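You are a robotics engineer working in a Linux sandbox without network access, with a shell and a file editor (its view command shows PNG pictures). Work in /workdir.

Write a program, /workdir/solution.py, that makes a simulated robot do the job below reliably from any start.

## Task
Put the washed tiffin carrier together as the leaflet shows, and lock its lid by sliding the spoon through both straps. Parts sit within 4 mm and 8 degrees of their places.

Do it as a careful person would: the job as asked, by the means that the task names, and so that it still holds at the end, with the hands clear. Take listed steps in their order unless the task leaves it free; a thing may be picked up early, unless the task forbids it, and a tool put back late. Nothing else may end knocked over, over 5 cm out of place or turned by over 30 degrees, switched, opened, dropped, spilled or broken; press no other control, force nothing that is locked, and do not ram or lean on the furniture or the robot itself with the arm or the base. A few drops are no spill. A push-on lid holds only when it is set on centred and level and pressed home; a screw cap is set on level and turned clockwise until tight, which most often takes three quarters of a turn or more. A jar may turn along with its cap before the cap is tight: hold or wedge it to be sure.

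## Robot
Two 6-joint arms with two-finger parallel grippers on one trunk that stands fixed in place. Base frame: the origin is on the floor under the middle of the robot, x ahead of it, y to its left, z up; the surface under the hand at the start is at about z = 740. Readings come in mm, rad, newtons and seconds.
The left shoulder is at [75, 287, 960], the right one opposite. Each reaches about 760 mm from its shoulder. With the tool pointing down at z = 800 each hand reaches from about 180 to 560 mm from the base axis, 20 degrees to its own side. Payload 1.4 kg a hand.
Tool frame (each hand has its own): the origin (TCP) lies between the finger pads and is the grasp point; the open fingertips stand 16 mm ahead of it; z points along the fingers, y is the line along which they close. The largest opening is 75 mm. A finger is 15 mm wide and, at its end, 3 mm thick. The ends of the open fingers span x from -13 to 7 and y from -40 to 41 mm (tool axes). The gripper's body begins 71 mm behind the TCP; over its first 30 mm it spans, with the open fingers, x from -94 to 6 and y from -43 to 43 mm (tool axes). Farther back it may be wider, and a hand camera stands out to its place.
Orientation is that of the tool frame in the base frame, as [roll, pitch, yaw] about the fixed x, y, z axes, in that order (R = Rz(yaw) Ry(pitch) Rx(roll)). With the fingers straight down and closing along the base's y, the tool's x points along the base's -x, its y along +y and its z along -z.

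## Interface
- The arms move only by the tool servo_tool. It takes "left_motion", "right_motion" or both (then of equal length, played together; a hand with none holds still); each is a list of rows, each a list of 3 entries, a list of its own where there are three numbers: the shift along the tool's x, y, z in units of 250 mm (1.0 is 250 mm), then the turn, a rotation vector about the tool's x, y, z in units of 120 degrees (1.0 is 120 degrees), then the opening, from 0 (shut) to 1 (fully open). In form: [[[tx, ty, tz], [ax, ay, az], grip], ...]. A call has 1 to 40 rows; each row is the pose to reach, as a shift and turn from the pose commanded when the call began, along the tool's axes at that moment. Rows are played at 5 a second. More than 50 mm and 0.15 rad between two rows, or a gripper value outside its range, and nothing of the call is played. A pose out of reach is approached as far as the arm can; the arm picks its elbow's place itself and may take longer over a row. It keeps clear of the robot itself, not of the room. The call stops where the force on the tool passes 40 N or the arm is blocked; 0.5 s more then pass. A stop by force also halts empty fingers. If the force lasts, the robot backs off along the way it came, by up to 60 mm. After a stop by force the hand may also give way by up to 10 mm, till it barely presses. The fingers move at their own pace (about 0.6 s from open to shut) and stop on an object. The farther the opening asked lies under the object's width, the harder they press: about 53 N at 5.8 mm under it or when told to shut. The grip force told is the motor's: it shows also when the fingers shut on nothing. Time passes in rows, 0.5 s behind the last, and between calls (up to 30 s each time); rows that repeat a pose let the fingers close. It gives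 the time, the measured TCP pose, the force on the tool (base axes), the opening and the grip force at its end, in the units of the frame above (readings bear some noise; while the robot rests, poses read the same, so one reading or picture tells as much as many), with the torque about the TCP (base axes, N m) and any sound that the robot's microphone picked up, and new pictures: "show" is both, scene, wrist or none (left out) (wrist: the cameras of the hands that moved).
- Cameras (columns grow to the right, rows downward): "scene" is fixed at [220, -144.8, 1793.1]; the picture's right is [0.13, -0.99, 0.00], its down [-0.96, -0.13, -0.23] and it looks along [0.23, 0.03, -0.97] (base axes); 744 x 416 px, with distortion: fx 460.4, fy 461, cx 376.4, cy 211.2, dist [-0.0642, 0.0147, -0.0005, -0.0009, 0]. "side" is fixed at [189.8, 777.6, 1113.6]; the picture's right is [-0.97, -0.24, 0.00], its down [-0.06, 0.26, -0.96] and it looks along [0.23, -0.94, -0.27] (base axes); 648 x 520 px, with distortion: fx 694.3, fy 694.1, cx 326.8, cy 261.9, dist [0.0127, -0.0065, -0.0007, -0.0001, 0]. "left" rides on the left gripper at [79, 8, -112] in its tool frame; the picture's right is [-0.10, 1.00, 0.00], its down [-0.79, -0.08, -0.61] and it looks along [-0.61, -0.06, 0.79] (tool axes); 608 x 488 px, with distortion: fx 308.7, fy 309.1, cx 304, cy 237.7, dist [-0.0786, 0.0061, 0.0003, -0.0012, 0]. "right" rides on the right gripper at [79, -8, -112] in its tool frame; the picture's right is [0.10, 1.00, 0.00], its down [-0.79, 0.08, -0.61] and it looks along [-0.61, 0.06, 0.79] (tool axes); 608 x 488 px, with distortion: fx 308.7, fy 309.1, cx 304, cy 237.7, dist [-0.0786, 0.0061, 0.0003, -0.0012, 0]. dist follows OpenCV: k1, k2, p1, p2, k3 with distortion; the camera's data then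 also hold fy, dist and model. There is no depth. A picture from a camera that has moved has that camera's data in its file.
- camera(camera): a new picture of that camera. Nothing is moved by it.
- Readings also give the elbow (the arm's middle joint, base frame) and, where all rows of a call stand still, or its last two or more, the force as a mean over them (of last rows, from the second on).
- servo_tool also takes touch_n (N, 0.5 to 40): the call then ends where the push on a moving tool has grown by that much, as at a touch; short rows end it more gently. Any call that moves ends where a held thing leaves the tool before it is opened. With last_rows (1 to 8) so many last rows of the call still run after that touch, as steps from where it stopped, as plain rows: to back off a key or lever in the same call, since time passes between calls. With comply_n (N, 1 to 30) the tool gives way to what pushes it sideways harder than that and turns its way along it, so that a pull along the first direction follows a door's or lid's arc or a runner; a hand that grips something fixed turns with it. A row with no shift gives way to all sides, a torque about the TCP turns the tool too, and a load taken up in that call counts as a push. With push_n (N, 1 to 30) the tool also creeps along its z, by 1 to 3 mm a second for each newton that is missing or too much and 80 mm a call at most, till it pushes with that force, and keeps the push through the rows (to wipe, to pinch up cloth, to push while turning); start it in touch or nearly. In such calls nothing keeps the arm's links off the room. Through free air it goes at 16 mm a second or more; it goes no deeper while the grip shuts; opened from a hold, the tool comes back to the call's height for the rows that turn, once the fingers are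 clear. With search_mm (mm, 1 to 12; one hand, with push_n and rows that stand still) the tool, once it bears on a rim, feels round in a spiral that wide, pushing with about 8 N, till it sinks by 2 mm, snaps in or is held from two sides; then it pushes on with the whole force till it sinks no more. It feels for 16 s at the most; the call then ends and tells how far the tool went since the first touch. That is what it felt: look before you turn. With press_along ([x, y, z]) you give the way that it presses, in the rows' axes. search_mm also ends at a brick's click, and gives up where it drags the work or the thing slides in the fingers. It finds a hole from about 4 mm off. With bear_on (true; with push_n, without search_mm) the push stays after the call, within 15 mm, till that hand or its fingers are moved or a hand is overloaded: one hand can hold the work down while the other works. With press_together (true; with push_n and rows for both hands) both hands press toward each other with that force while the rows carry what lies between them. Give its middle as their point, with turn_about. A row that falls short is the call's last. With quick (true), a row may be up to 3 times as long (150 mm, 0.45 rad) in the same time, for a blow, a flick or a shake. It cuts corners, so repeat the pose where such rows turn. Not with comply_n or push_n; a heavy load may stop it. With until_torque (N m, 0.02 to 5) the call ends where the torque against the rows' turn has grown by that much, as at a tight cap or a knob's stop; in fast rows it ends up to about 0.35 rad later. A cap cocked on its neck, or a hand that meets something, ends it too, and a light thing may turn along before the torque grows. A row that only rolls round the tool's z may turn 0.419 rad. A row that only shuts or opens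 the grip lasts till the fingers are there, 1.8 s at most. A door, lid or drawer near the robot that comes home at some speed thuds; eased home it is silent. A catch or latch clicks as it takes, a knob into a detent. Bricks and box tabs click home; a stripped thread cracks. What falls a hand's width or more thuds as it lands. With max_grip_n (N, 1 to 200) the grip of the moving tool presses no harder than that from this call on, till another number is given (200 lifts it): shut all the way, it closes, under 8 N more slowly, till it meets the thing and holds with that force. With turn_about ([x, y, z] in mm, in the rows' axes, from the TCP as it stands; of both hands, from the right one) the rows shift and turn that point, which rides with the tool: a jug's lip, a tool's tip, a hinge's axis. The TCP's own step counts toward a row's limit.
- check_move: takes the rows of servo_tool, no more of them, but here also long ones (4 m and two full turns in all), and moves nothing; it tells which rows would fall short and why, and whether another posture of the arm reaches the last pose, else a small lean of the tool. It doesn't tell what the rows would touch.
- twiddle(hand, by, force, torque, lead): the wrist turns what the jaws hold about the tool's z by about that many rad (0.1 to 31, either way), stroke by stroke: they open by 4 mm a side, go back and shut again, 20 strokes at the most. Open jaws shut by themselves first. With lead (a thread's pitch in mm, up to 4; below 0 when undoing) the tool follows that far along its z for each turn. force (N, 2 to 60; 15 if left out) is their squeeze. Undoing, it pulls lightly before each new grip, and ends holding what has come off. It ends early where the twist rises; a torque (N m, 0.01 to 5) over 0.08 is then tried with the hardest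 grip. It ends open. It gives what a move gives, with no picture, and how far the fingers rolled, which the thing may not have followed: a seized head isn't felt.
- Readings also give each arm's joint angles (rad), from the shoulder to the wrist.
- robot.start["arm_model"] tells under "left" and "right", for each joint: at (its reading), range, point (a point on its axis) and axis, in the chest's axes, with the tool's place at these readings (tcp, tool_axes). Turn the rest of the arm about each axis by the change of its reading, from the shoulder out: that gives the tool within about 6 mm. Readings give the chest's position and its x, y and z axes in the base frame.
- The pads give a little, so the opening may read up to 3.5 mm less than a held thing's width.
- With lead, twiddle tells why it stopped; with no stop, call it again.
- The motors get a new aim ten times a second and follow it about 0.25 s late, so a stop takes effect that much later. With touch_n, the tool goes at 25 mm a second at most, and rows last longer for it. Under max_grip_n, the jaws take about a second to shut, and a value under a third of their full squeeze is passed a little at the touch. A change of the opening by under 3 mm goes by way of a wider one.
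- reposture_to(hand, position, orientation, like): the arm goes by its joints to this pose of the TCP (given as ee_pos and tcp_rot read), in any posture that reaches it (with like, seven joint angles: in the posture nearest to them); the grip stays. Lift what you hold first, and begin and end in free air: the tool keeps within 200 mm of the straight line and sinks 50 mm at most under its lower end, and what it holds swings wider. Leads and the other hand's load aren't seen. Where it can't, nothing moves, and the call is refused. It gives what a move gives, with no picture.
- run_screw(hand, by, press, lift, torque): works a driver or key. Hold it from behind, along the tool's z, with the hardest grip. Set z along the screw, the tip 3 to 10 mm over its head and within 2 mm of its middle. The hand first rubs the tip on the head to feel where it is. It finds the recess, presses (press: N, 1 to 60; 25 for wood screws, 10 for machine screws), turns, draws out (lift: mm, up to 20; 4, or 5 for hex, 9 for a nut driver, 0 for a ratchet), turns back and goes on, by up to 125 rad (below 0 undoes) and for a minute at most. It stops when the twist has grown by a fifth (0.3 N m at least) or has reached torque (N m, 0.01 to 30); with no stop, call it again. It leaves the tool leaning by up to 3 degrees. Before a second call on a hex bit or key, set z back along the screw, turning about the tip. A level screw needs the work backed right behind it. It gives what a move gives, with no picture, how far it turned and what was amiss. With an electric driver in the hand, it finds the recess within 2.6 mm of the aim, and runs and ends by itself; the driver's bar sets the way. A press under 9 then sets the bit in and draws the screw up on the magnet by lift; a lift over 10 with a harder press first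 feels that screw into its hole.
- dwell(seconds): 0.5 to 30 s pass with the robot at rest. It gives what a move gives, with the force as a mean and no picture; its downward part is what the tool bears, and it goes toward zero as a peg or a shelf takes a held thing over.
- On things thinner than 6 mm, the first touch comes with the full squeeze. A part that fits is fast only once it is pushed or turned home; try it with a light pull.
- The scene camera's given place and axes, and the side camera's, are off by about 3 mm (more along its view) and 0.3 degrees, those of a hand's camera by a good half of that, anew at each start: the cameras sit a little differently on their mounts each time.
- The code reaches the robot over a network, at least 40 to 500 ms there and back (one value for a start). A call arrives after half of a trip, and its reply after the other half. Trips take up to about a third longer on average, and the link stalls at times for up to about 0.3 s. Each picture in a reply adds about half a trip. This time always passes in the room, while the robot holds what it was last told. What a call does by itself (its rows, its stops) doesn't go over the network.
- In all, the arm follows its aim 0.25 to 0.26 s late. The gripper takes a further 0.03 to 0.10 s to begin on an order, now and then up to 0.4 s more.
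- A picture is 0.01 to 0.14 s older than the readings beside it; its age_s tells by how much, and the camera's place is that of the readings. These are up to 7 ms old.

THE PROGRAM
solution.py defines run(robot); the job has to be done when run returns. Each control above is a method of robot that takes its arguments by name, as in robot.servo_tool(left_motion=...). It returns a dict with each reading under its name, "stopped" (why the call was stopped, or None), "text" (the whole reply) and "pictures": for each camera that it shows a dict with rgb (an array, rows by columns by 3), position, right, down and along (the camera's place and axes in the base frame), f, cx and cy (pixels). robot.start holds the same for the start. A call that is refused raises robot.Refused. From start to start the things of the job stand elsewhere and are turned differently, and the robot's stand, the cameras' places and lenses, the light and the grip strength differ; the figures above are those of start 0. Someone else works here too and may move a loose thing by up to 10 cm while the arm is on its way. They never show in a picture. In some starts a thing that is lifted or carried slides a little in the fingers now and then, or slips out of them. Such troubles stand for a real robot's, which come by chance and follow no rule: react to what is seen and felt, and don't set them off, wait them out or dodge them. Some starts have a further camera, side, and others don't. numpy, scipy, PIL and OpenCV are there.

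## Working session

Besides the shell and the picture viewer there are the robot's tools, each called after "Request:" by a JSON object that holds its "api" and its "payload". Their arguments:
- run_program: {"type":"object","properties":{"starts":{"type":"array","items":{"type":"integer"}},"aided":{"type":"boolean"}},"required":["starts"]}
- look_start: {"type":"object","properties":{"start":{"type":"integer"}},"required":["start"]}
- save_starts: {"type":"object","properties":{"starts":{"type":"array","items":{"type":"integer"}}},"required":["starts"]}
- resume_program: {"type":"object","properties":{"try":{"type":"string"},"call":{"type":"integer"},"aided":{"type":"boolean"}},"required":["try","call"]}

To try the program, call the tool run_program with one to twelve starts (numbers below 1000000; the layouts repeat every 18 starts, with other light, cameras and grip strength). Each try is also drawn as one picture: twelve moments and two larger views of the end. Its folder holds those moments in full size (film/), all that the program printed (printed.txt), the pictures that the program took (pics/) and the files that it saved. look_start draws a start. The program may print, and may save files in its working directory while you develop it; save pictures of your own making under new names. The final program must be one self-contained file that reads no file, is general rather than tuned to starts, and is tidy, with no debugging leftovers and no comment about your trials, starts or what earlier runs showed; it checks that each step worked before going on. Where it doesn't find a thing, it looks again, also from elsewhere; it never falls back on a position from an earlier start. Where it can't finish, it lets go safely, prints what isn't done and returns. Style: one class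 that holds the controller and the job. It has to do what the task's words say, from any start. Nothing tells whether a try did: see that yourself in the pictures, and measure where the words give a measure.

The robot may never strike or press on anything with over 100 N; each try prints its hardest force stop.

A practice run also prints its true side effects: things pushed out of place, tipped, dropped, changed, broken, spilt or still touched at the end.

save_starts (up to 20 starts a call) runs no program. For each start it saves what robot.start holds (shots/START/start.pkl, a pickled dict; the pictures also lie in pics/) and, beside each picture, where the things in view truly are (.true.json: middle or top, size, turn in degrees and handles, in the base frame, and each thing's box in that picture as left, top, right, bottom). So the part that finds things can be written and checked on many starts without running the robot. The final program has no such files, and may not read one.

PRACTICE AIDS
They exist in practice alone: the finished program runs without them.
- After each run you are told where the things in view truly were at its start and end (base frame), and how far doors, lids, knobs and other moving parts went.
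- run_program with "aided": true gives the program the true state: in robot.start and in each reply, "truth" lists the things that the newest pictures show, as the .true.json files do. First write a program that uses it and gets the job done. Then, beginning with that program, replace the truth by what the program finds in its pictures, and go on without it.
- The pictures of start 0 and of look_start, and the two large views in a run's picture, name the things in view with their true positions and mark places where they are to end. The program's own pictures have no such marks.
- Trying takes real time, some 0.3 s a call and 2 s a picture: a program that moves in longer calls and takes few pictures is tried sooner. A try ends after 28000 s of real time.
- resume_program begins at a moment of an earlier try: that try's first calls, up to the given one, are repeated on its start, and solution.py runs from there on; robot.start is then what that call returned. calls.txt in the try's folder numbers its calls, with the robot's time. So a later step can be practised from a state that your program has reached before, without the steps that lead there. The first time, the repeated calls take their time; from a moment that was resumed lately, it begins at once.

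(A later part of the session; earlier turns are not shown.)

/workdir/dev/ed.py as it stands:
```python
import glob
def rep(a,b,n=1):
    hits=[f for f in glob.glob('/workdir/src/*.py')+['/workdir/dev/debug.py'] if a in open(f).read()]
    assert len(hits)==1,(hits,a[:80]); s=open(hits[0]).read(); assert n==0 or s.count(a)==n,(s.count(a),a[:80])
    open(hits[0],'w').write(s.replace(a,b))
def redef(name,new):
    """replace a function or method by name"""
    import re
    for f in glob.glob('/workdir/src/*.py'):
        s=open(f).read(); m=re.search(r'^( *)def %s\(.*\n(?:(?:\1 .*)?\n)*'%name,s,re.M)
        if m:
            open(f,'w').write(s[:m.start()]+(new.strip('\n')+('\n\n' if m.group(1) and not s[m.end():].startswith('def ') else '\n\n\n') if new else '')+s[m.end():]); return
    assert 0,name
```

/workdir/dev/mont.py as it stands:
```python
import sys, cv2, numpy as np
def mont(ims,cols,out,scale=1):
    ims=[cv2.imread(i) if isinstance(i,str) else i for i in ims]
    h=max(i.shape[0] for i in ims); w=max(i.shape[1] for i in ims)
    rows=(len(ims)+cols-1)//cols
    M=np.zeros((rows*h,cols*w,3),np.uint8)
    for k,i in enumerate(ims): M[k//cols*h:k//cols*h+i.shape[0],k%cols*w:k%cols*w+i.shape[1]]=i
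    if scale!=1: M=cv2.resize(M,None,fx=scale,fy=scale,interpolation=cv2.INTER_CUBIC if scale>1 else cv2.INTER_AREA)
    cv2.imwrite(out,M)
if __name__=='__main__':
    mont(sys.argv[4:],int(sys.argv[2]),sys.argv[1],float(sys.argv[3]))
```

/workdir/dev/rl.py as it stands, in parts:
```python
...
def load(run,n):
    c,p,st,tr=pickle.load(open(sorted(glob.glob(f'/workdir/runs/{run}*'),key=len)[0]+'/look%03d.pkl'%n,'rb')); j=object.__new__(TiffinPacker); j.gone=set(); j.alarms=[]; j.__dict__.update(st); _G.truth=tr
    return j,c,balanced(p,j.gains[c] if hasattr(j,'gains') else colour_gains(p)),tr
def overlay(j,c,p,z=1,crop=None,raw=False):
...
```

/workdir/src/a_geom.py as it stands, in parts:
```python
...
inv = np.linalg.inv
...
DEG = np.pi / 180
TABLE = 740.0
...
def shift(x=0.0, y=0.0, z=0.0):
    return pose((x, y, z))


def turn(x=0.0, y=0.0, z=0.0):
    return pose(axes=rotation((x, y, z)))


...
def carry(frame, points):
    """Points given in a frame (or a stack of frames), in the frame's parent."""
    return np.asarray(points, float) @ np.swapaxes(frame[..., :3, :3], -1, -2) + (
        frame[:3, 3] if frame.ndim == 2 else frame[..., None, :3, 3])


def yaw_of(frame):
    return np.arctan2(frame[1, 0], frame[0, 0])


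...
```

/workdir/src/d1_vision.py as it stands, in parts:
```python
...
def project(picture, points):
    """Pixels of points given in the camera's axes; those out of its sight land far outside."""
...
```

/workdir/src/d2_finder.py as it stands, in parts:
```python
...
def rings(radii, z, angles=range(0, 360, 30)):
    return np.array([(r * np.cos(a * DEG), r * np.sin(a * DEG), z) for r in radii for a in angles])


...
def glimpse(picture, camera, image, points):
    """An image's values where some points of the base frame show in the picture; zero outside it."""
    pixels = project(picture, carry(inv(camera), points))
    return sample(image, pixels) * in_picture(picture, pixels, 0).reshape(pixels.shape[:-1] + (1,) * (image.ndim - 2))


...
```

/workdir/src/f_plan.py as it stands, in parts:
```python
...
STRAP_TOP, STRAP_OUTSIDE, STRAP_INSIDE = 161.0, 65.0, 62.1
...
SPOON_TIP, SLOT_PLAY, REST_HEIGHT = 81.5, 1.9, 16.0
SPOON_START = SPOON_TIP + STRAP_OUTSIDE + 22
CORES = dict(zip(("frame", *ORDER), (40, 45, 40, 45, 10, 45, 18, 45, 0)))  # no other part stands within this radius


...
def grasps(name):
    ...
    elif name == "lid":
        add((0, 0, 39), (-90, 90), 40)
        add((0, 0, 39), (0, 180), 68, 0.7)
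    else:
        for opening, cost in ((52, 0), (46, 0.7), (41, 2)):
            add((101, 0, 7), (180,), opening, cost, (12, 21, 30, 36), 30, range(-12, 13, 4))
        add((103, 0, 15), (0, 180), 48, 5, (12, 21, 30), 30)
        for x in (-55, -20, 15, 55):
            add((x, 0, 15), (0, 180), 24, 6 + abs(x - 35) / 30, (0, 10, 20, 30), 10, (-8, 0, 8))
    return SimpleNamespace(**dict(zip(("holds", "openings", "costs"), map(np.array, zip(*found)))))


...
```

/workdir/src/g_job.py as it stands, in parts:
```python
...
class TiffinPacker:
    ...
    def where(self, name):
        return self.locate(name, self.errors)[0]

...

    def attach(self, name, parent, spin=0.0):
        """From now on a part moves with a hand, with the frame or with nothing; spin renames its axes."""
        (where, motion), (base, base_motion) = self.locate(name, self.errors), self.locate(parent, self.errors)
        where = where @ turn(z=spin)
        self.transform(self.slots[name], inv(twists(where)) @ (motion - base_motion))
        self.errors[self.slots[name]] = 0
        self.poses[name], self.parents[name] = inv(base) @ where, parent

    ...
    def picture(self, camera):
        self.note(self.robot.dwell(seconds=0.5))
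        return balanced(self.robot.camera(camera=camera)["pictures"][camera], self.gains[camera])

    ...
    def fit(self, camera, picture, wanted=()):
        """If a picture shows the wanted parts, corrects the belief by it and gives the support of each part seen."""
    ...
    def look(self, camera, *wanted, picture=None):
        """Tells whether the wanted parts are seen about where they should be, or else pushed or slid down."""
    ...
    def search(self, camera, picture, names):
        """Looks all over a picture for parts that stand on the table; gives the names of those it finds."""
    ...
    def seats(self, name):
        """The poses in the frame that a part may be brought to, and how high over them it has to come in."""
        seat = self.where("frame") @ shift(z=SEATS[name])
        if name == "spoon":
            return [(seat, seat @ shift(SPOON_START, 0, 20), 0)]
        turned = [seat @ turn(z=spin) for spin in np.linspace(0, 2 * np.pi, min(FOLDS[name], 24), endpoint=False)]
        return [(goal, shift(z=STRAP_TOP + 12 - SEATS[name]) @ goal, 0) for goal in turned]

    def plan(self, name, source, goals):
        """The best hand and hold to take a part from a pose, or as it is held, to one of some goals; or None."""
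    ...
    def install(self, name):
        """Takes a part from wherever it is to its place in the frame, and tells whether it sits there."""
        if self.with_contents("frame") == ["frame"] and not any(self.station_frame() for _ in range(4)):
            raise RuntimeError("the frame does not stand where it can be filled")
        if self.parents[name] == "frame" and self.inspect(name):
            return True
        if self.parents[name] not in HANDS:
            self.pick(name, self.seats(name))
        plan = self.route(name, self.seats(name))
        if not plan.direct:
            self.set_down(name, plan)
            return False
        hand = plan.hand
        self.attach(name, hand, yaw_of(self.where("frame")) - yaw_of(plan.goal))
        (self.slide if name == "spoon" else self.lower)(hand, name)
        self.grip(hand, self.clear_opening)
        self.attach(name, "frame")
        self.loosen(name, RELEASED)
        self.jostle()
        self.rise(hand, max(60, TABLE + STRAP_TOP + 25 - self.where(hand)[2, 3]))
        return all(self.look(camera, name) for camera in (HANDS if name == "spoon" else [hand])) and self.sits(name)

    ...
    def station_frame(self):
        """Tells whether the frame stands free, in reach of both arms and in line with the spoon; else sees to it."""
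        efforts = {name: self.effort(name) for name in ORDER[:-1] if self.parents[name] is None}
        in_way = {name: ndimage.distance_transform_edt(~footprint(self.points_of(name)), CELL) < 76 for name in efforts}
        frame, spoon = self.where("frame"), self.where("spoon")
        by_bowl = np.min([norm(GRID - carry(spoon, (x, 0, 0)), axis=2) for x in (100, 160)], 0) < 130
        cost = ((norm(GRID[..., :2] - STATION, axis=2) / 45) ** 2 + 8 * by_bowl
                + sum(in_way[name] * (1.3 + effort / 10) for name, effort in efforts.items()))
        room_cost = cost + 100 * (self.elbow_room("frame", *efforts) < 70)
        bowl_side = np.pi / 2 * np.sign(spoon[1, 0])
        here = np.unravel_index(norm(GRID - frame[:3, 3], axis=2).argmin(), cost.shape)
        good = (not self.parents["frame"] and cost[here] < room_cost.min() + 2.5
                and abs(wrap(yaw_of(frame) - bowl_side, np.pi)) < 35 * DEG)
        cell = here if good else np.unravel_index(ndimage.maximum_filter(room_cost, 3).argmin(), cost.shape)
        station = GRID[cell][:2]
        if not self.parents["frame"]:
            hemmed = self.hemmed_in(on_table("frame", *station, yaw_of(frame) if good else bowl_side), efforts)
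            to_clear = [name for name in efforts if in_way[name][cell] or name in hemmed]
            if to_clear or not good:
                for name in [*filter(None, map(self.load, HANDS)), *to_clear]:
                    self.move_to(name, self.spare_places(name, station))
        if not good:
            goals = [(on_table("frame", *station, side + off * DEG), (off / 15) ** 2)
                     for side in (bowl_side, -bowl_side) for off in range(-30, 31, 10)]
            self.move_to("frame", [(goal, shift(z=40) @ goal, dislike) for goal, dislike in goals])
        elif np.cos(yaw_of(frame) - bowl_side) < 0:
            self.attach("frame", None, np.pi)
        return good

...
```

View /workdir/v/a.png

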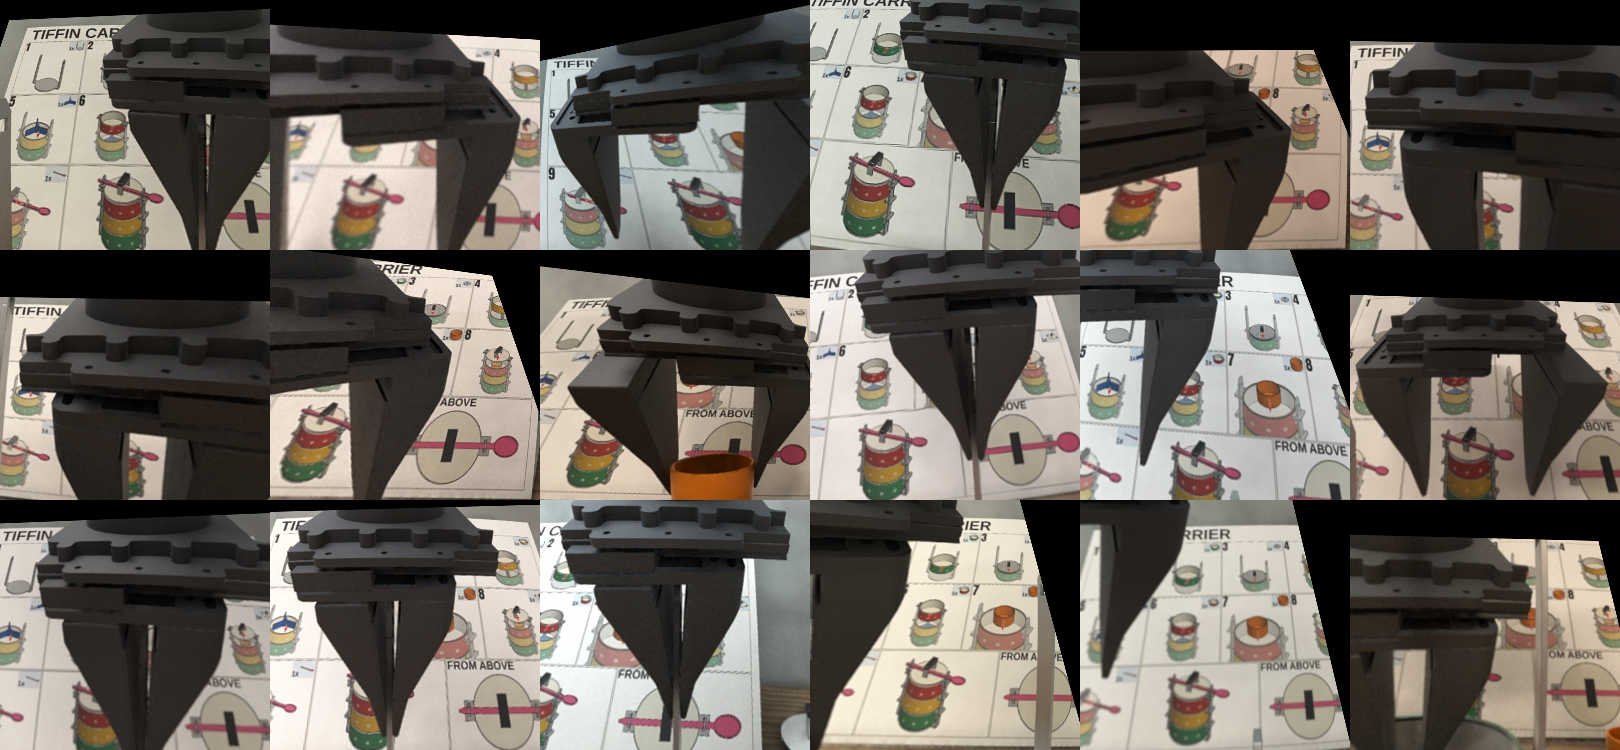

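```bash
cd /workdir && cat src/a_geom.py src/b_mesh.py src/c3_paint.py src/d2_finder.py src/e_arm.py src/e_bent.py
```

```text
"""Puts the tiffin carrier together and locks its lid with the spoon.

The parts are found by their colours, and placed exactly by fitting the edges of their shapes to the pictures. The same
fit tells how far the arms are from their readings. The frame is stood where both arms reach, and is filled in the
leaflet's order; each part is looked at in the fingers and again in its seat. Lengths are in mm, poses are 4 x 4.
"""
import contextlib
import functools
import itertools
from types import SimpleNamespace

import cv2
import numpy as np
from scipy import ndimage
from scipy.spatial.transform import Rotation

inv = np.linalg.inv
norm = np.linalg.norm
DEG = np.pi / 180
TABLE = 740.0
HANDS = ("left", "right")


# ---------------------------------------------------------------- poses

def rotation(vector):
    return cv2.Rodrigues(np.array(vector, float))[0]


def rotvec(matrix):
    return Rotation.from_matrix(matrix[..., :3, :3]).as_rotvec()


def pose(place=(0, 0, 0), axes=np.eye(3)):
    out = np.eye(4)
    out[:3, :3], out[:3, 3] = axes, place
    return out


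def shift(x=0.0, y=0.0, z=0.0):
    return pose((x, y, z))


def turn(x=0.0, y=0.0, z=0.0):
    return pose(axes=rotation((x, y, z)))


def nudge(step):
    return pose(step[:3], rotation(step[3:]))


def carry(frame, points):
    """Points given in a frame (or a stack of frames), in the frame's parent."""
    return np.asarray(points, float) @ np.swapaxes(frame[..., :3, :3], -1, -2) + (
        frame[:3, 3] if frame.ndim == 2 else frame[..., None, :3, 3])


def yaw_of(frame):
    return np.arctan2(frame[1, 0], frame[0, 0])


def lean_of(frame):
    return np.arccos(np.clip(frame[2, 2], -1, 1))


def wrap(angle, period=2 * np.pi):
    return (angle + period / 2) % period - period / 2


def unit(vectors):
    return vectors / (norm(vectors, axis=-1, keepdims=True) + 1e-12)


def twists(frame):
    """Maps a small shift and turn in a frame's own axes to a twist about the base's origin."""
    axes = frame[:3, :3]
    return np.block([[axes, np.cross(frame[:3, 3], axes.T).T], [np.zeros((3, 3)), axes]])


# ---------------------------------------------------------------- shapes of the parts

(WOOD, GREEN, YELLOW, RED, CREAM, STEEL, STRAP, BLACK, BLUE, ORANGE, PINK, ANY) = range(12)


def lathe(profile, paints, sides, stretch=1.0, middle=0.0):
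    """Faces of a turned body; the profile of (radius, height) runs from below, round the outside."""
    angle = np.linspace(0, 2 * np.pi, sides + 1)
    ring = np.c_[stretch * np.cos(angle), np.sin(angle), 0 * angle] * (1 + (np.pi / sides) ** 2 / 3)
    rings = [ring * radius + (middle, 0, z) for radius, z in profile]
    return [([low[i], low[i + 1], high[i + 1], high[i]], paint)
            for low, high, paint in zip(rings, rings[1:], paints) for i in range(sides)]


def block(low, high, paint, side_paint=None):
    """Faces of a solid between two anticlockwise quadrilaterals."""
    walls = [([low[i - 1], low[i], high[i], high[i - 1]], side_paint or paint) for i in range(4)]
    return walls + [(low[::-1], paint), (high, paint)]


def plate(x0, x1, y0, y1, z):
    return [(x0, y0, z), (x1, y0, z), (x1, y1, z), (x0, y1, z)]


def box(x0, x1, y0, y1, z0, z1, *paints):
    return block(plate(x0, x1, y0, y1, z0), plate(x0, x1, y0, y1, z1), *paints)


def around(solids, count):
    return [[(carry(turn(z=2 * np.pi * k / count), corners), paint) for corners, paint in solid]
            for solid in solids for k in range(count)]


def mesh(solids):
    """The faces of some solids, and their edges cut into short pieces."""
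    faces = np.array([corners for solid in solids for corners, _ in solid], float)
    paints = np.array([paint for solid in solids for _, paint in solid])
    owners = [k for k, solid in enumerate(solids) for _ in solid]
    normals = unit(np.cross(faces[:, 2] - faces[:, 0], faces[:, 3] - faces[:, 1]))
    met, pieces, pairs = {}, [], []
    for f, i in itertools.product(range(len(faces)), range(4)):
        a, b = faces[f, i - 1], faces[f, i]
        other = met.setdefault((owners[f], *sorted([tuple(a.round(3)), tuple(b.round(3))])), f)
        if norm(b - a) > 1 and (normals[f] @ normals[other] < 0.9999 or paints[f] != paints[other]):
            cuts = np.linspace(a, b, int(norm(b - a) / 9.7) + 2)
            pieces += zip(cuts, cuts[1:])
            pairs += [(f, other)] * (len(cuts) - 1)
    first, second = np.array(pairs).T
    sharp = ((normals[first] * normals[second]).sum(1) < 0.6) | (paints[first] != paints[second])
    return SimpleNamespace(faces=faces, paints=paints, normals=normals, edges=np.array(pieces),
                           first=first, second=second, sharp=sharp)


# Each paint's colour as (log red/green, log blue/green, log brightness): its mean, and the rows that whiten it.
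PAINTS = np.array([
    [(0, 0, 0), (0, 0, 0), (0, 0, 0), (0, 0, 0)],  # wood
    [(-0.19, -0.23, 4.66), (8.2, 0, 0), (-3.6, 9.6, 0), (-0.2, -1.7, 2.8)],  # green
    [(0.17, -0.48, 5.08), (17.5, 0, 0), (4.9, 4.7, 0), (0.9, -2, 3.3)],  # yellow
    [(0.43, -0.13, 5), (6.4, 0, 0), (4.3, 10.1, 0), (1, -1.5, 2.9)],  # red
    [(0.04, -0.09, 5.17), (17.1, 0, 0), (3.6, 13.6, 0), (-0.5, -0.4, 3.6)],  # cream
    [(0.02, -0.04, 5.1), (18.5, 0, 0), (4.7, 15.1, 0), (0.2, -0.7, 3.2)],  # steel
    [(0.1, -0.13, 4.72), (15.1, 0, 0), (7.3, 11, 0), (0.1, -0.6, 3.6)],  # strap
    [(0.04, -0.05, 4.23), (15.5, 0, 0), (6.7, 12.4, 0), (0.1, 0.1, 2.6)],  # black
    [(-0.2, 0.26, 4.79), (11.5, 0, 0), (11, 6.7, 0), (0.9, -0.7, 2.7)],  # blue
    [(0.53, -0.79, 4.96), (14.2, 0, 0), (4.7, 2.9, 0), (0.6, -0.6, 3.7)],  # orange
    [(0.59, 0.19, 5.38), (10.5, 0, 0), (-5.4, 11.6, 0), (1.1, -0.4, 5.4)],  # pink
    [(0, 0, 0), (0, 0, 0), (0, 0, 0), (0, 0, 0)],  # any
])
PAINT_MEAN, PAINT_WEIGHT = PAINTS[:, 0].astype(np.float32), PAINTS[:, 1:].astype(np.float32)


# ---------------------------------------------------------------- finding the parts by their colours

WOOD_COLOUR = np.array([140, 115, 89], np.float32)
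CELL = 4.0
GRID = np.stack(np.meshgrid(np.arange(120, 1000, CELL), np.arange(-700, 700, CELL), TABLE, indexing="ij"), -1)[:, :, 0]


def rings(radii, z, angles=range(0, 360, 30)):
    return np.array([(r * np.cos(a * DEG), r * np.sin(a * DEG), z) for r in radii for a in angles])


def landmarks(name):
    """Lots of points that show a known paint from anywhere above: those that tell a part's place, and its yaw."""
    beside = [a for a in range(0, 360, 30) if a % 180]
    if name == "frame":
        return ([(STEEL, rings([45], 4, range(0, 360, 15))), (WOOD, rings([57], 2, beside)),
                 (STEEL, rings([3, 16], 22))],
                [(STEEL, rings([54, 58], 4, [-5, 0, 5])), (WOOD, rings([57], 4, [-30, -18, 18, 30])),
                 (STRAP, np.array([(62, 0, z) for z in range(10, 150, 20)]))])
    if name == "rack":
        return ([(STEEL, rings([27, 45], 7)), (WOOD, rings([58], 4, range(0, 360, 15))),
                 (BLACK, np.concatenate([rings([2], z, [0, 120, 240]) for z in (18, 28)]))], [])
    if name == "divider":
        return ([(BLUE, rings([3], 22))],
                [(BLUE, rings(range(12, 48, 5), 15, [0, 120, 240])), (WOOD, rings([30, 45], 10, [60, 180, 300]))])
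    if name == "cup":
        return [(ORANGE, rings([8, 16, 22], 27)), (WOOD, rings([35], 15))], []
    if name == "lid":
        return ([(CREAM, rings([40, 50], 10)), (WOOD, rings([64], 5, beside)), (BLACK, rings([3], 41))],
                [(BLACK, rings([7, 14, 21], 41, [80, 100, 260, 280])),
                 (STEEL, rings([58, 69], 10, [-9, 0, 9, 171, 180, 189]))])
    if name == "spoon":
        return ([(PINK, rings([1], 4))],
                [(PINK, rings(range(-75, 80, 10), 4, [0])), (PINK, rings([12], 3) + (101, 0, 0))])
    return ([(CREAM, rings([8, 28, 46], 46)), (WOOD, rings([72], 25, beside)),
             (GREEN + TINS.index(name), rings([55], 43, range(0, 360, 15)))],
            [(STEEL, rings([64, 69], 40, [-10, -8, 8, 10, 170, 172, 188, 190]))])


def glimpse(picture, camera, image, points):
    """An image's values where some points of the base frame show in the picture; zero outside it."""
    pixels = project(picture, carry(inv(camera), points))
    return sample(image, pixels) * in_picture(picture, pixels, 0).reshape(pixels.shape[:-1] + (1,) * (image.ndim - 2))


def colour_gains(picture):
    """The gains that take a camera's colour cast away, as told by the wood, the warmest large thing in view."""
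    within_reach = GRID[50:120, 100:280].reshape(-1, 3)
    colours = glimpse(picture, camera_pose(picture), cv2.blur(picture["rgb"], (3, 3)), within_reach)
    gains = np.log(WOOD_COLOUR / np.r_[colours[colours.min(1) > 25], [WOOD_COLOUR]])
    casts = gains - gains.mean(1, keepdims=True)
    cast = np.percentile(casts[:, 2] - casts[:, 0], 78) * np.array([-0.5, 0, 0.5])
    for _ in range(5):
        near = np.argsort(norm(casts - cast, axis=1))[:len(casts) // 3 + 1]
        cast = np.median(casts[near], 0)
    return np.exp(np.clip(cast, -0.15, 0.15) + 0.6 * np.median(gains[near].mean(1))).astype(np.float32)


def balanced(picture, gains):
    return {**picture, "rgb": np.minimum(picture["rgb"] * gains, 255 * gains.min())}


def paint_maps(picture):
    """How well each pixel suits each paint."""
    features = colour_features(cv2.GaussianBlur(picture["rgb"], (0, 0), 0.6))
    wood = 1 / (1 + (((features - colour_features(WOOD_COLOUR))[..., :2] / (0.065, 0.085)) ** 2).sum(-1) ** 3)
    others = np.array([paint_match(features, paint) for paint in range(1, ANY)])
    return np.array([wood, *(others * (others / others.max(0)) ** 2 * (1 - wood))], np.float32)


def spot(picture, camera, maps, name, places):
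    """The likeliest poses of a part that stands on one of the places, with scores from 0 to 1."""
    def score(lots, yaws):
        shares = [glimpse(picture, camera, maps[paint], places[:, None, None] + points @ about(2, -yaws)).mean(2)
                  for paint, points in lots]
        return np.exp(np.log(np.array(shares) + 0.03).mean(0))

    round_lots, other_lots = landmarks(name)
    places = places[np.argsort(-score(round_lots, np.zeros(1))[:, 0])[:500]]
    yaws = np.arange(0, 360 if name == "frame" else 360 // FOLDS[name], 3 if name == "spoon" else 6) * DEG
    scores, found = score(round_lots + other_lots, yaws), []
    for _ in range(min(5, len(places))):
        best = scores.max(1).argmax()
        peaks = scores[best] * (scores[best] == ndimage.maximum_filter1d(scores[best], 5, mode="wrap"))
        found += [(peaks[k], pose(places[best]) @ turn(z=yaws[k])) for k in np.argsort(-peaks)[:3] if peaks[k] > 0.4]
        scores[norm(places - places[best], axis=1) < 30] = 0
    return found


def tin_at(picture, camera, where):
    """Which tin stands at a pose, by the hue of its rim."""
    rim = colour_features(glimpse(picture, camera, picture["rgb"], carry(where, rings([53.9], 45.7, range(0, 360, 6)))))
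    return TINS[np.argmax(unit(PAINT_MEAN[[GREEN, YELLOW, RED], :2]) @ rim.mean(0)[:2])]


def wood_cells(picture, camera, maps):
    return ndimage.binary_opening(ndimage.uniform_filter(glimpse(picture, camera, maps[WOOD], GRID), 3) > 0.5)


def table_cells(wood):
    """The largest stretch of wood, with its gaps filled in."""
    labels, _ = ndimage.label(ndimage.binary_dilation(wood, iterations=4))
    wood = wood & (labels == np.bincount(labels[wood], minlength=1).argmax())
    near = ndimage.distance_transform_edt(~wood, CELL) < 130
    return ndimage.distance_transform_edt(near, CELL) > 115


# ---------------------------------------------------------------- the arms

# Joints of either arm: heading, shoulder, elbow, wrist pitch, wrist swing, roll.
ROOT = {"left": np.array([60.0, 300.0, 960.0]), "right": np.array([60.0, -300.0, 960.0])}
SHOULDER, UPPER_ARM, FOREARM, ELBOW_BEND, WRIST = 20.0, 264.0, 252.2, 0.2402, 74.0
WRIST_TO_TCP = np.array([44.0, 0.0, 166.3])
JOINT_LOW = np.array([-2.5, -1.53, ELBOW_BEND + 0.25, -1.535, -1.535, -2.06])
JOINT_HIGH = np.array([2.5, 2.05, 2.9, 1.535, 1.535, 2.06])
DEAD_BAND = np.array([0.010, 0.022, 0.018, 0.016, 0.015, 0.015])  # by this a moving joint trails its command


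def about(axis, angles):
    """Rotation matrices about one axis, for an array of angles."""
    out = np.zeros(np.shape(angles) + (3, 3))
    i, j = (axis + 1) % 3, (axis + 2) % 3
    out[..., axis, axis] = 1
    out[..., i, i] = out[..., j, j] = np.cos(angles)
    out[..., j, i], out[..., i, j] = np.sin(angles), -np.sin(angles)
    return out


def linkage(hand, joints):
    """The tool's pose, and a point and the axis of each joint, for one posture or an array of them."""
    q = np.moveaxis(np.asarray(joints, float), -1, 0)
    heading = about(2, q[0])
    upper, fore, wrist = (heading @ about(1, a) for a in (q[1], q[1] + q[2] - ELBOW_BEND, q[1] + q[2] + q[3]))
    shoulder = ROOT[hand] + SHOULDER * heading[..., 0]
    elbow = shoulder + UPPER_ARM * upper[..., 2]
    cuff = elbow + FOREARM * fore[..., 2]
    middle = cuff + WRIST * wrist[..., 2]
    tool = np.tile(np.eye(4), q[0].shape + (1, 1))
    tool[..., :3, :3] = wrist @ about(0, q[4]) @ about(2, q[5])
    tool[..., :3, 3] = middle + tool[..., :3, :3] @ WRIST_TO_TCP
    points = np.stack([ROOT[hand] + 0 * middle, shoulder, elbow, cuff, middle, middle], -2)
    axes = np.stack([heading[..., 2], *[heading[..., 1]] * 3, wrist[..., 0], tool[..., :3, 2]], -2)
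    return tool, points, axes


def forward(hand, joints):
    return linkage(hand, joints)[0]


def inverse(hand, tool):
    """The joints for one pose of the tool or an array of them; beyond reach the elbow comes out straight."""
    axes = tool[..., :3, :3]
    middle = tool[..., :3, 3] - axes @ WRIST_TO_TCP - ROOT[hand]
    heading = np.arctan2(middle[..., 1], middle[..., 0])
    local = about(2, -heading) @ axes
    pitch = np.arctan2(local[..., 0, 2], local[..., 2, 2]) % (2 * np.pi)
    swing, roll = -np.arcsin(np.clip(local[..., 1, 2], -1, 1)), np.arctan2(local[..., 1, 0], local[..., 1, 1])
    out = norm(middle[..., :2], axis=-1) - SHOULDER - WRIST * np.sin(pitch)
    up = middle[..., 2] - WRIST * np.cos(pitch)
    bend = np.arccos(np.clip((out ** 2 + up ** 2 - UPPER_ARM ** 2 - FOREARM ** 2) / (2 * UPPER_ARM * FOREARM), -1, 1))
    shoulder = np.arctan2(out, up) - np.arctan2(FOREARM * np.sin(bend), UPPER_ARM + FOREARM * np.cos(bend))
    elbow = bend + ELBOW_BEND
    return np.stack([heading, shoulder, elbow, pitch - shoulder - elbow, swing, roll], -1)


def arm_screens(hand, joints):
    """Boxes round the upper arm, the forearm and the wrist, and their poses."""
    tool, points, axes = linkage(hand, joints)
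    alongs = unit(np.diff(points[1:4], axis=0))
    return [(CUFF, tool), *((LIMB, pose(point, np.c_[np.cross(axes[1], along), axes[1], along]))
                            for point, along in zip(points[1:], alongs))]


def leeway(joints):
    """How far the nearest joint is from its end; below zero the posture cannot be reached."""
    return np.minimum(joints - JOINT_LOW, JOINT_HIGH - joints).min(-1)


def pointing(heading, tilt=0.0):
    """The fingers down, the camera behind them, then tilted to point along the heading."""
    return turn(z=heading) @ turn(y=np.pi - tilt)


def looking_down(hand, heading, reach, level):
    """The posture with the fingers nearly upright, at some reach and level from the arm's root."""
    return inverse(hand, pose(ROOT[hand]) @ turn(z=heading) @ shift(reach, 0, level) @ pointing(0, 0.14))


# The true arm differs from its readings: by its base's pose, its joints' zeros, their sag under the hand's weight,
# a part that wanders with the posture, and the hand's seat on the wrist.
WANDER = np.array([0.002, 0.002, 0.002, 0.003, 0.003, 0.003])
ARM_DOUBT = np.r_[4, 4, 5, [0.008] * 3, [0.01] * 3, [0.025] * 3, 0, 2e-5, 2e-5, 2e-4, 2e-4, 0,
                  WANDER, 4, 4, 5, [0.03] * 3]


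def levers(tool, points, axes, centre=(-44, 0, -100)):
    """The lever about each joint of a weight at a point in the tool's axes, by default the hand's own."""
    return (np.cross(carry(tool, [centre]) - points, (0, 0, -1)) * axes).sum(-1)


def arm_errors(hand, joints, errors):
    """What an arm's errors do to its base, to its joints and to its hand."""
    base, zeros, sag, wander, seat = errors.reshape(5, 6)
    return (pose(ROOT[hand]) @ nudge(base) @ pose(-ROOT[hand]),
            zeros + wander + sag * levers(*linkage(hand, joints)), nudge(seat))


def true_tool(hand, joints, errors):
    base, slip, seat = arm_errors(hand, joints, errors)
    return base @ forward(hand, joints + slip) @ seat


def true_inverse(hand, tool, errors):
    base, slip, seat = arm_errors(hand, inverse(hand, tool), errors)
    joints = inverse(hand, inv(base) @ tool @ inv(seat))
    return joints - arm_errors(hand, joints - slip, errors)[1]


def error_twists(hand, joints):
    """The twist of the tool for each of the arm's errors."""
    tool, points, axes = linkage(hand, joints)
    turning = np.c_[np.cross(points, axes), axes].T
    return np.c_[twists(pose(ROOT[hand])), turning, turning * levers(tool, points, axes), turning, twists(tool)]


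def raised(hand, joints, level):
    """Postures that lift the tool to a level, drawing it in where it would leave the arm's reach."""
    tool = forward(hand, joints)
    way = [joints]
    for rise in np.linspace(0, level - tool[2, 3], max(0, int((level - tool[2, 3]) / 25 + 1.9)))[1:]:
        inward = np.arange(0, 250, 5)[:, None] * (-np.cos(joints[0]), -np.sin(joints[0]), 0)
        options = inverse(hand, np.array([shift(x, y, rise) @ tool for x, y, _ in inward]))
        way.append(np.clip(options[np.argmax(options[:, 2] > JOINT_LOW[2])], JOINT_LOW, JOINT_HIGH))
    return way


def paced(hand, postures, step):
    """A way through some postures in steps of about so many mm, easing in and out."""
    dense = np.concatenate([np.linspace(a, b, 12) for a, b in zip(postures, postures[1:])])
    tools = forward(hand, dense)
    moves = inv(tools[:-1]) @ tools[1:]
    lengths = np.maximum(norm(moves[:, :3, 3], axis=1), 300 * norm(rotvec(moves), axis=1))
    gone = np.r_[0, np.cumsum(lengths + 1e-9)]
    count = int(gone[-1] / step) + 3
    speed = np.minimum(np.minimum(np.arange(count), np.arange(count)[::-1]) + 1, 3)
    return np.array([np.interp(np.cumsum(speed) / speed.sum() * gone[-1], gone, joint) for joint in dense.T]).T


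def as_row(move, grip):
    return [(move[:3, 3] / 250).tolist(), (rotvec(move) / (120 * DEG)).tolist(), grip]


def trim(joints, effects, miss):
    """The posture that best makes up for a miss, given that each joint that moves adds a jerk of its own."""
    jerks = np.array([0.0015, 0.003, 0.0035, 0.002, 0.0015, 0.0015])
    best = (np.inf, None)
    for used in list(itertools.product((0, 1), repeat=6))[1:]:
        turns = np.linalg.lstsq(effects * used, miss, rcond=None)[0]
        scatter = jerks * used * (1 + 0.5 * (abs(turns) < jerks))
        cost = ((miss - effects @ turns) ** 2).sum() + ((effects * scatter) ** 2).sum()
        best = min(best, (cost + 1e3 * max(0.02 - leeway(joints + turns), 0), turns), key=lambda option: option[0])
    return joints + best[1]
```

```bash
cd /workdir && python3 - <<'E'
import glob,re
n=0
for d in sorted(glob.glob('runs/0*/log.txt')):
    L=open(d).read().split('\n')
    if not any('survey' in l for l in L): continue
    n+=1
    for i,l in enumerate(L):
        if 'held thing left' in l:
            ctx=[x.strip() for x in L[:i] if x.strip().startswith('>')][-1]
            st=[x for x in L[i-2:i] if 'STOP at' in x]
            z=re.findall(r'\[(.*?)\]',st[-1])[0].split()[2] if st else '?'
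            end=[x for x in L if x.startswith('END')]
            print(d.split('/')[1],ctx.split(' c')[0],z,'ok' if end and 'spoon' in end[0] else 'FAIL')
print(n)
E
```

```text
014_start2 > lower right green ? FAIL
014_start4 > lower right ? ok
027_start15 > pick rack  770.1 ok
027_start2 > pick lid  776.4 ok
032_start22 > pick 774.7 ok
033_start37 > recover 925.3 FAIL
034_start42 > pick yellow  775.5 ok
036_start61 > lower right divider 898.3 ok
037_start72 > lower right 919.7 ok
037_start73 > slide right spoon 899.8 FAIL
047_start201 > slide right spoon 933.8 FAIL
047_start201 > slide right spoon 884.8 FAIL
047_start225 > pick lid  780.1 ok
047_start230 > pick yellow  777.1 ok
048_start306 > lower right green 935.5 ok
048_start306 > pick lid  776.6 ok
049_start319 > set_down frame  795.5 ok
144
```

```bash
cd /workdir && for r in 033_start37 037_start73; do echo == $r; grep -n "JUMP\|!!\|STOP\|END" runs/$r/log.txt | cut -c1-170 | head -12; done; ls -d runs/*_start37 runs/*_start73 runs/*_start2; for d in runs/*_start37 runs/*_start73; do echo $d; cat $d/printed.txt | cut -c1-150 | head -4; done
```

```text
== 033_start37
51:   !! lost sight of the frame
57: STOP at [523.0 343.8 925.3][3.3 11.2 131.1]
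58: !! the left hand did not get there: stopped in row 19 (left hand): the held thing left the tool; the commanded pose is now the measured one
63: JUMP yellow [587.0, 261.0, 763.0] -19.0 -> [576.0, 207.0, 763.0] -71.0 0
64: JUMP red [398.0, 324.0, 763.0] -161.0 -> [385.0, 323.0, 763.0] -156.0 0
145:  !! cannot find: frame
225:  !! cannot find: frame
305:  !! cannot find: frame
385:  !! cannot find: frame
465:  !! cannot find: frame
545:  !! cannot find: frame
546:END t 650.4 cpu 144 pics 64 []
== 037_start73
59:  JUMP green [393.0, -206.0, 763.0] -178.0 -> [376.0, -135.0, 763.0] -178.0 0
111:  STOP dropped rack [427.6 129.2 921.5][-2.2 1.3 -14.0]
112:  !! dropped rack
225:  STOP dropped red [405.8 306.6 944.9][1.7 0.8 8.5]
226:  !! dropped red
339:  STOP at [323.0 61.3 899.8][3.5 -1.1 -92.1]
340:  !! the right hand did not get there: stopped in row 5 (right hand): the held thing left the tool; the commanded pose is now the measured one
354:  !! no way to bring the spoon to its place
361:  !! no way to bring the spoon to its place
368:  !! no way to bring the spoon to its place
375:  !! no way to bring the spoon to its place
382:  !! no way to bring the spoon to its place
runs/014_start2
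runs/027_start2
runs/028_start2
runs/031_start2
runs/033_start37
runs/034_start37
runs/037_start73
runs/038_start73
runs/033_start37
Trying again: lost sight of the frame.
Trying again: the left hand did not get there: stopped in row 19 (left hand): the held thing left the tool; the commanded pose is now the measured one
Trying again: cannot find: frame.
Trying again: cannot find: frame.
runs/034_start37
runs/037_start73
Trying again: dropped rack.
Trying again: dropped red.
Trying again: the right hand did not get there: stopped in row 5 (right hand): the held thing left the tool; the commanded pose is now the measured on
Trying again: no way to bring the spoon to its place.
runs/038_start73
```

```bash
cd /workdir && cat dev/drop.py; grep -n "" runs/047_start201/log.txt | sed -n '/slide right spoon/,$p' | grep -v settle | cut -c1-170 | head -64
```

```text
# ======== development: let go of parts in mid-carry to exercise the recovery
_SETS=[('frame','yellow','cup'),('green','divider','lid'),('rack','red','spoon'),('cup','spoon')]
_D=TiffinPacker
class TiffinPacker(_D):
    def travel(self,h,joints,alone=True):
        if not hasattr(_G,'drops'):
            _G.rng=np.random.default_rng(int(self.robot.start['pictures']['scene']['rgb'].astype(np.int64).sum())); _G.drops=set(_SETS[_G.rng.integers(len(_SETS))]); _say('DROPS',_G.drops)
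        if alone: self.park(HANDS[h=='left'])
        _G.cut=self.load(h) in _G.drops
        _D.travel(self,h,joints,alone)
    def send(self,h,c):
        if not getattr(_G,'cut',0): return _D.send(self,h,c)
        _G.cut=0; n=self.load(h); _G.drops.discard(n); k=min(int(_G.rng.integers(2,8)),len(c)-5)
        _D.send(self,h,c[:k]); self.openings[h]=self.reading[h+'_grip_width']+9
        _D.send(self,h,c[k:k+4]); self.openings[h]=0; _say('STOP dropped',n,_p(self.where(n)))
        raise RuntimeError('dropped '+n)
273: > slide right spoon c343 t676
274:  STOP at [341.6 -99.3 933.8][3.4 -2.8 -90.5]
275:  !! the right hand did not get there: stopped in row 9 (right hand): the held thing left the tool; the commanded pose is now the measured one
276:> recover c344 t679
277: grip right 0 -> 0.0 43.3
278: grip right 52 -> 52.0 0.0
279: grip right 52 -> 52.0 0.0
280: fit#81 scene OK fra:163/79/83 spo?74/36/32
281: > find spoon c351 t692
282:  > search scene  spoon c353 t694
283:   fit#82 scene OK fra:163/79/83 spo?74/36/33
284:   fit#82 scene OK spo:58/88/87
285:> install spoon c353 t694
286: > pick spoon  c353 t694
287:  plan spoon 0.6 right [106 -0 7] tilt 30 [418 1 880] 0.0s
288:  fit#83 right OK spo:75/88/87
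289:  plan spoon 6.9 right [109 -0 15] tilt 21 [418 1 880] 0.1s
290:  fit#84 right OK spo:74/85/84
291:  fit#85 scene OK fra:162/79/83 spo:34/88/88
292:  fit#86 right OK spo:72/87/87
295:  grip right 0 -> 30.7 56.5
296:  fit#87 right OK spo:48/80/77
297:     spoon hold [110.6 -0.2 14.5] lean 1.4 rel [108.7 -49.0 -103.0][0.9 -1.1 2.0] frame [418.2 1.5 740.0] TRUE [111.0 -46.7 -102.5] yaw 2 tilt 1
298: plan spoon 0.0 right [111 -0 15] tilt 21 [418 1 880] 0.0s
299: > slide right spoon c369 t719
300:  STOP at [373.2 -106.7 884.8][1.6 -2.8 -87.6]
301:  !! the right hand did not get there: stopped in row 7 (right hand): the held thing left the tool; the commanded pose is now the measured one
302:> recover c370 t722
303: grip right 0 -> 0.0 44.1
304: grip right 48 -> 48.3 0.1
305: grip right 48 -> 48.3 0.0
306: fit#88 scene OK fra:147/76/82 spo?59/19/13
307: > find spoon c377 t735
308:  > search scene  spoon c379 t736
309:   fit#89 scene OK fra:148/77/82 spo?59/20/13
310:   fit#89 scene OK spo:59/78/72
311:> install spoon c379 t736
312: > pick spoon  c379 t736
313:  plan spoon 6.3 right [109 -0 15] tilt 21 [418 1 880] 0.0s
314:  fit#90 right OK spo:59/63/49
315:  fit#91 scene OK fra:171/76/83 spo:34/88/87
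316:  fit#92 right OK spo:65/66/53
319:  grip right 0 -> 0.0 43.4
320:  !! the fingers have missed the spoon
321:> recover c389 t755
322: grip right 0 -> 0.0 43.7
323: grip right 48 -> 48.2 0.0
324: fit#93 scene OK fra:167/75/82 spo:59/71/62
325:> install spoon c395 t768
326: > pick spoon  c395 t768
327:  plan spoon 7.7 right [110 -0 15] tilt 12 [418 1 880] 0.1s
328:  plan spoon 7.7 right [110 -0 15] tilt 12 [418 1 880] 0.1s
329:  fit#94 right OK spo:74/71/58
330:  fit#95 scene OK fra:165/76/83 spo:30/86/84
331:  fit#96 right OK spo:71/68/52
334:  grip right 0 -> 0.0 43.6
335:  !! the fingers have missed the spoon
336:> recover c406 t793
337: grip right 0 -> 0.0 44.2
338: grip right 48 -> 47.8 0.2
339: fit#97 scene OK fra:163/75/83 spo:59/73/64
340:> install spoon c412 t806
341: > pick spoon  c412 t806
342:  plan spoon 9.5 right [109 -0 15] tilt 21 [418 1 880] 0.1s
```

```bash
cd /workdir && cat > /tmp/a.py <<'E'
exec(open('/workdir/dev/rl.py').read())
ims=[]
for n in (84,86,90,92,94,96):
    j,c,p,tr=load('047_start201',n); j.fit(c,p)
    px=project(p,carry(inv(j.where(c+' camera'))@j.where('spoon'),(95,0,3))).astype(int)
    print(n,tr['spoon']['centre'],tr['spoon']['yaw'],tr['spoon']['tilt'],tr['spoon']['size'])
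    ims.append(overlay(j,c,p,3,(px[0]-70,px[1]-60,px[0]+70,px[1]+60),n%4==2))
mont(ims,3,'/workdir/v/a.png')
E
python3 /tmp/a.py; grep -n "" runs/047_start201/calls.txt | sed -n 378,395p | cut -c1-100
```

```text
84 [372.0, -129.0, 743.0] -88.0 1 [206.0, 33.0, 8.0]
86 [372.0, -129.0, 743.0] -88.0 1 [206.0, 33.0, 8.0]
90 [400.0, -110.0, 744.0] -61.0 180 [206.0, 33.0, 8.0]
92 [400.0, -110.0, 744.0] -61.0 180 [206.0, 33.0, 8.0]
94 [399.0, -109.0, 744.0] -61.0 180 [206.0, 33.0, 8.0]
96 [399.0, -109.0, 744.0] -61.0 180 [206.0, 33.0, 8.0]
378:378 734.8 s dwell
379:379 734.9 s camera
380:380 736.5 s dwell
381:381 736.6 s camera
382:382 742.9 s servo_tool
383:383 744.0 s dwell
384:384 744.0 s camera
385:385 745.5 s dwell
386:386 745.6 s camera
387:387 748.9 s servo_tool
388:388 750.0 s dwell
389:389 750.0 s camera
390:390 753.2 s servo_tool
391:391 755.0 s servo_tool
392:392 756.4 s servo_tool
393:393 758.2 s servo_tool
394:394 762.2 s servo_tool
395:395 766.7 s servo_tool
```

View /workdir/v/a.png

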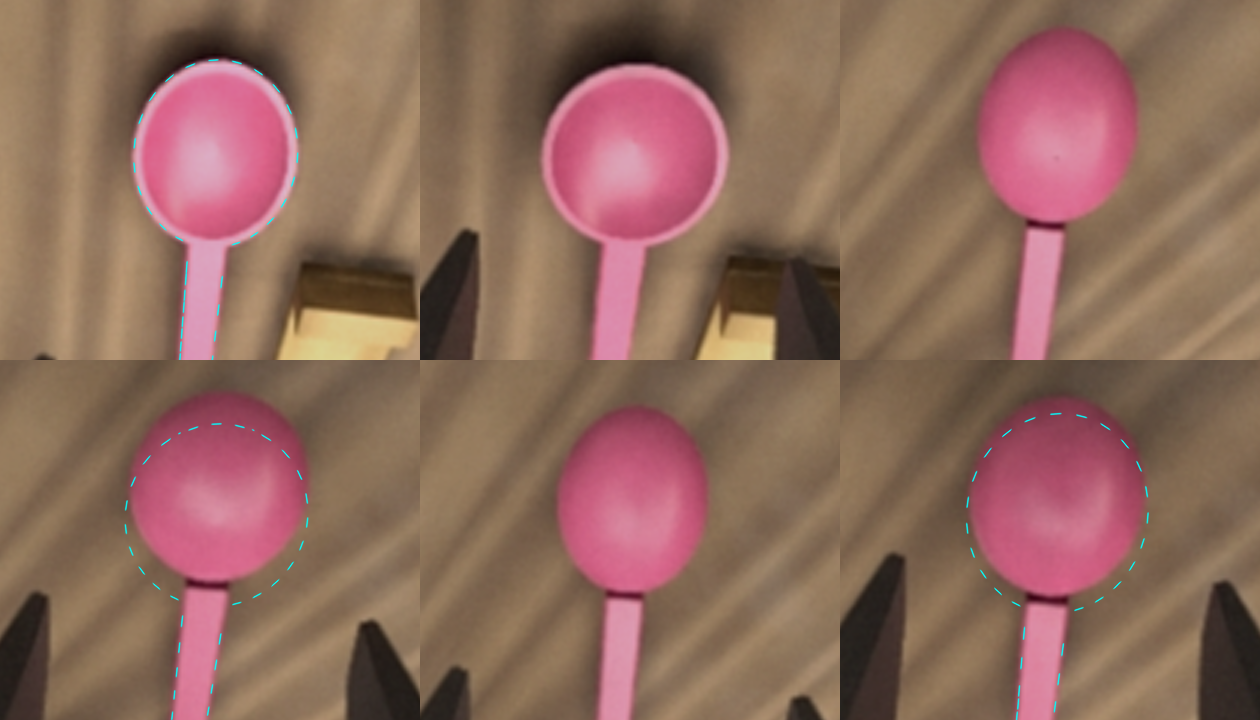

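```bash
cd /workdir && cp -r src /tmp/src_before_flip && cat > /tmp/a.py <<'E'
exec(open('/workdir/dev/rl.py').read())
import re
from multiprocessing import Pool
def one(d):
    L=open(d+'/log.txt').read().split('\n'); out=[]; on=False
    for l in L:
        if '> pick spoon' in l: on=True
        if 'grip' in l: on=False
        m=re.search(r'fit#(\d+) (left|right) OK',l)
        if on and m and (not out or out[-1][0]!=int(m.group(1))):
            n=int(m.group(1)); j,c,p,tr=load(d.split('/')[-1],n)
            if 'spoon' not in tr or not j.look(c,'spoon',picture=p): continue
            eye,bowl=j.where(c+' camera'),j.where('spoon')@shift(101)
            a,b=(glimpse(p,eye,p['rgb'],carry(bowl,rings([r],4.4,range(0,360,10))*(1.4,1,1))) for r in (15.3,13))
            out.append((n,tr['spoon']['tilt'],*np.median(np.log(a/b),0)[1:]))
    return d,out
R=[]
with Pool(8) as P:
    for d,o in P.map(one,sorted(glob.glob('/workdir/runs/04[3-9]_*[0-9]'))):
        for k,x in enumerate(o): R.append((k%2,*x))
R=np.array(R)
for up in (1,0):
  for k in (0,1):
    S=R[((R[:,2]<90)==up)&(R[:,0]==k)]; print(up,k,len(S),'G',np.percentile(S[:,3],[0,5,50,100]),'B',np.percentile(S[:,4],[0,5,50,100]))
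E
python3 /tmp/a.py 2>&1 | tail
```

```text
1 0 51 G [0.21 0.24 0.37 0.58] B [0.13 0.15 0.23 0.42]
1 1 50 G [0.18 0.24 0.33 0.58] B [0.12 0.17 0.25 0.44]
0 0 6 G [-0.08 -0.07 -0.04 -0.01] B [-0.16 -0.15 -0.15 -0.11]
0 1 6 G [-0.11 -0.11 -0.07 -0.01] B [-0.2  -0.19 -0.17 -0.11]
```

```bash
cd /workdir && grep -n "attach(" src/*.py | grep -v "None)\|hand)\|\"frame\")" ; python3 - <<'E'
exec(open('dev/ed.py').read())
rep('''    def attach(self, name, parent, spin=0.0):
        """From now on a part moves with a hand, with the frame or with nothing; spin renames its axes."""''',
'''    def attach(self, name, parent, spin=np.eye(4)):
        """From now on a part moves with a hand, with the frame or with nothing; spin renames its axes."""''')
rep("where = where @ turn(z=spin)\n","where = where @ spin\n")
rep('''self.attach(name, hand, yaw_of(self.where("frame")) - yaw_of(plan.goal))''','''self.attach(name, hand, turn(z=yaw_of(self.where("frame")) - yaw_of(plan.goal)))''')
rep('''self.attach("frame", None, np.pi)''','''self.attach("frame", None, turn(z=np.pi))''')
rep('''SPOON_START = SPOON_TIP + STRAP_OUTSIDE + 22
''','''SPOON_START = SPOON_TIP + STRAP_OUTSIDE + 22
FACE_DOWN = shift(z=2.8) @ turn(y=0.013) @ turn(x=np.pi)  # the spoon's pose, from that when it lies face up
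''')
rep('''(0, 10, 20, 30), 10, (-8, 0, 8))
''','''(0, 10, 20, 30), 10, (-8, 0, 8))
        found += [(inv(FACE_DOWN) @ hold, opening, cost - 6) for hold, opening, cost in found if opening == 24]
''')
rep('''def wood_cells(''','''def faces_up(picture, camera, where):
    """Whether the bowl of a spoon at a pose shows its light rim."""
    rim, inside = (carry(where @ shift(101), rings([r], 4.4, range(0, 360, 10)) * (1.4, 1, 1)) for r in (15.3, 13))
    blue = picture["rgb"][..., 2]
    return np.median(glimpse(picture, camera, blue, rim) - glimpse(picture, camera, blue, inside)) >= 0


def wood_cells(''')
E
cat > /tmp/a.py <<'E'
exec(open('/workdir/dev/rl.py').read())
import time
j,c,p,tr=load('047_start201',90); print(j.fit(c,p)); print(faces_up(p,j.where(c+' camera'),j.where('spoon')))
j,c,p,tr=load('047_start201',90); j.attach('spoon',None,FACE_DOWN); print(j.fit(c,p))
t=time.time(); R=[]
for x,y,z,yaw,roll in itertools.product((330,400,470),(-170,0,170),(150,200,250),range(0,360,30),(90,-90)):
    o=shift(x,y,TABLE+z)@turn(z=yaw*DEG)@turn(x=roll*DEG)
    a=j.plan('spoon',o,j.seats('spoon'))
    if a:
        b=j.plan('spoon',j.where('spoon'),[(o,o,0)])
        if b: R.append((round(a.cost+b.cost,1),x,y,z,yaw,roll,b.hand,b.hold[0,3].round(),a.hand,a.hold[0,3].round()))
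print(time.time()-t,len(R))
for r in sorted(R)[:28]: print(*r)
E
python3 /tmp/a.py
```

```text
src/g_job.py:132:    def attach(self, name, parent, spin=0.0):
src/g_job.py:221:            self.attach(name, self.parents[name])
src/g_job.py:876:            self.attach("frame", None, np.pi)
{'frame': np.float64(0.747219019778731), 'green': np.float64(0.747219019778731), 'rack': np.float64(0.747219019778731), 'yellow': np.float64(0.747219019778731), 'divider': np.float64(0.747219019778731), 'red': np.float64(0.747219019778731), 'cup': np.float64(0.747219019778731), 'lid': np.float64(0.747219019778731), 'spoon': np.float64(0.48300823333251985)}
False
{'frame': np.float64(0.7445531853036831), 'green': np.float64(0.7445531853036831), 'rack': np.float64(0.7445531853036831), 'yellow': np.float64(0.7445531853036831), 'divider': np.float64(0.7445531853036831), 'red': np.float64(0.7445531853036831), 'cup': np.float64(0.7445531853036831), 'lid': np.float64(0.7445531853036831), 'spoon': np.float64(0.8501399119501342)}
49.05138969421387 50
5.0 400 170 250 240 -90 right 59.0 right 105.0
5.5 330 170 250 240 90 right 59.0 right 105.0
6.1 470 170 250 240 -90 right 59.0 right 105.0
6.5 330 170 200 240 90 right 59.0 right 105.0
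6.6 400 170 250 240 90 right 59.0 right 105.0
8.3 470 170 200 240 -90 right 59.0 right 105.0
8.8 470 0 200 210 90 right 59.0 right 106.0
9.0 330 0 250 330 90 left 49.0 right 106.0
9.0 400 170 200 240 90 right 59.0 right 105.0
9.1 330 170 250 0 90 left 49.0 right 107.0
9.1 400 0 250 330 90 left 49.0 right 106.0
9.1 400 170 250 0 90 left 49.0 right 107.0
9.4 330 170 250 240 -90 right 59.0 right 105.0
9.5 470 0 250 210 90 right 59.0 right 105.0
9.6 400 170 200 0 90 left 49.0 right 107.0
9.8 400 0 200 330 90 left 49.0 right 106.0
9.8 470 0 150 330 90 left 49.0 right 106.0
10.0 470 0 200 330 90 left 49.0 right 107.0
10.3 330 0 250 0 90 left 49.0 right 108.0
10.4 470 -170 250 180 -90 left 49.0 right 106.0
10.6 470 170 200 0 90 left 49.0 right 108.0
10.7 400 -170 250 330 90 left 49.0 right 108.0
10.9 330 170 200 240 -90 right 59.0 right 105.0
11.0 470 0 250 330 90 left 49.0 right 107.0
11.1 470 170 250 0 90 left 49.0 right 108.0
11.3 400 0 250 0 90 left 49.0 right 108.0
11.7 330 0 200 330 90 left 49.0 right 106.0
12.9 330 -170 250 330 90 left 49.0 right 108.0
```

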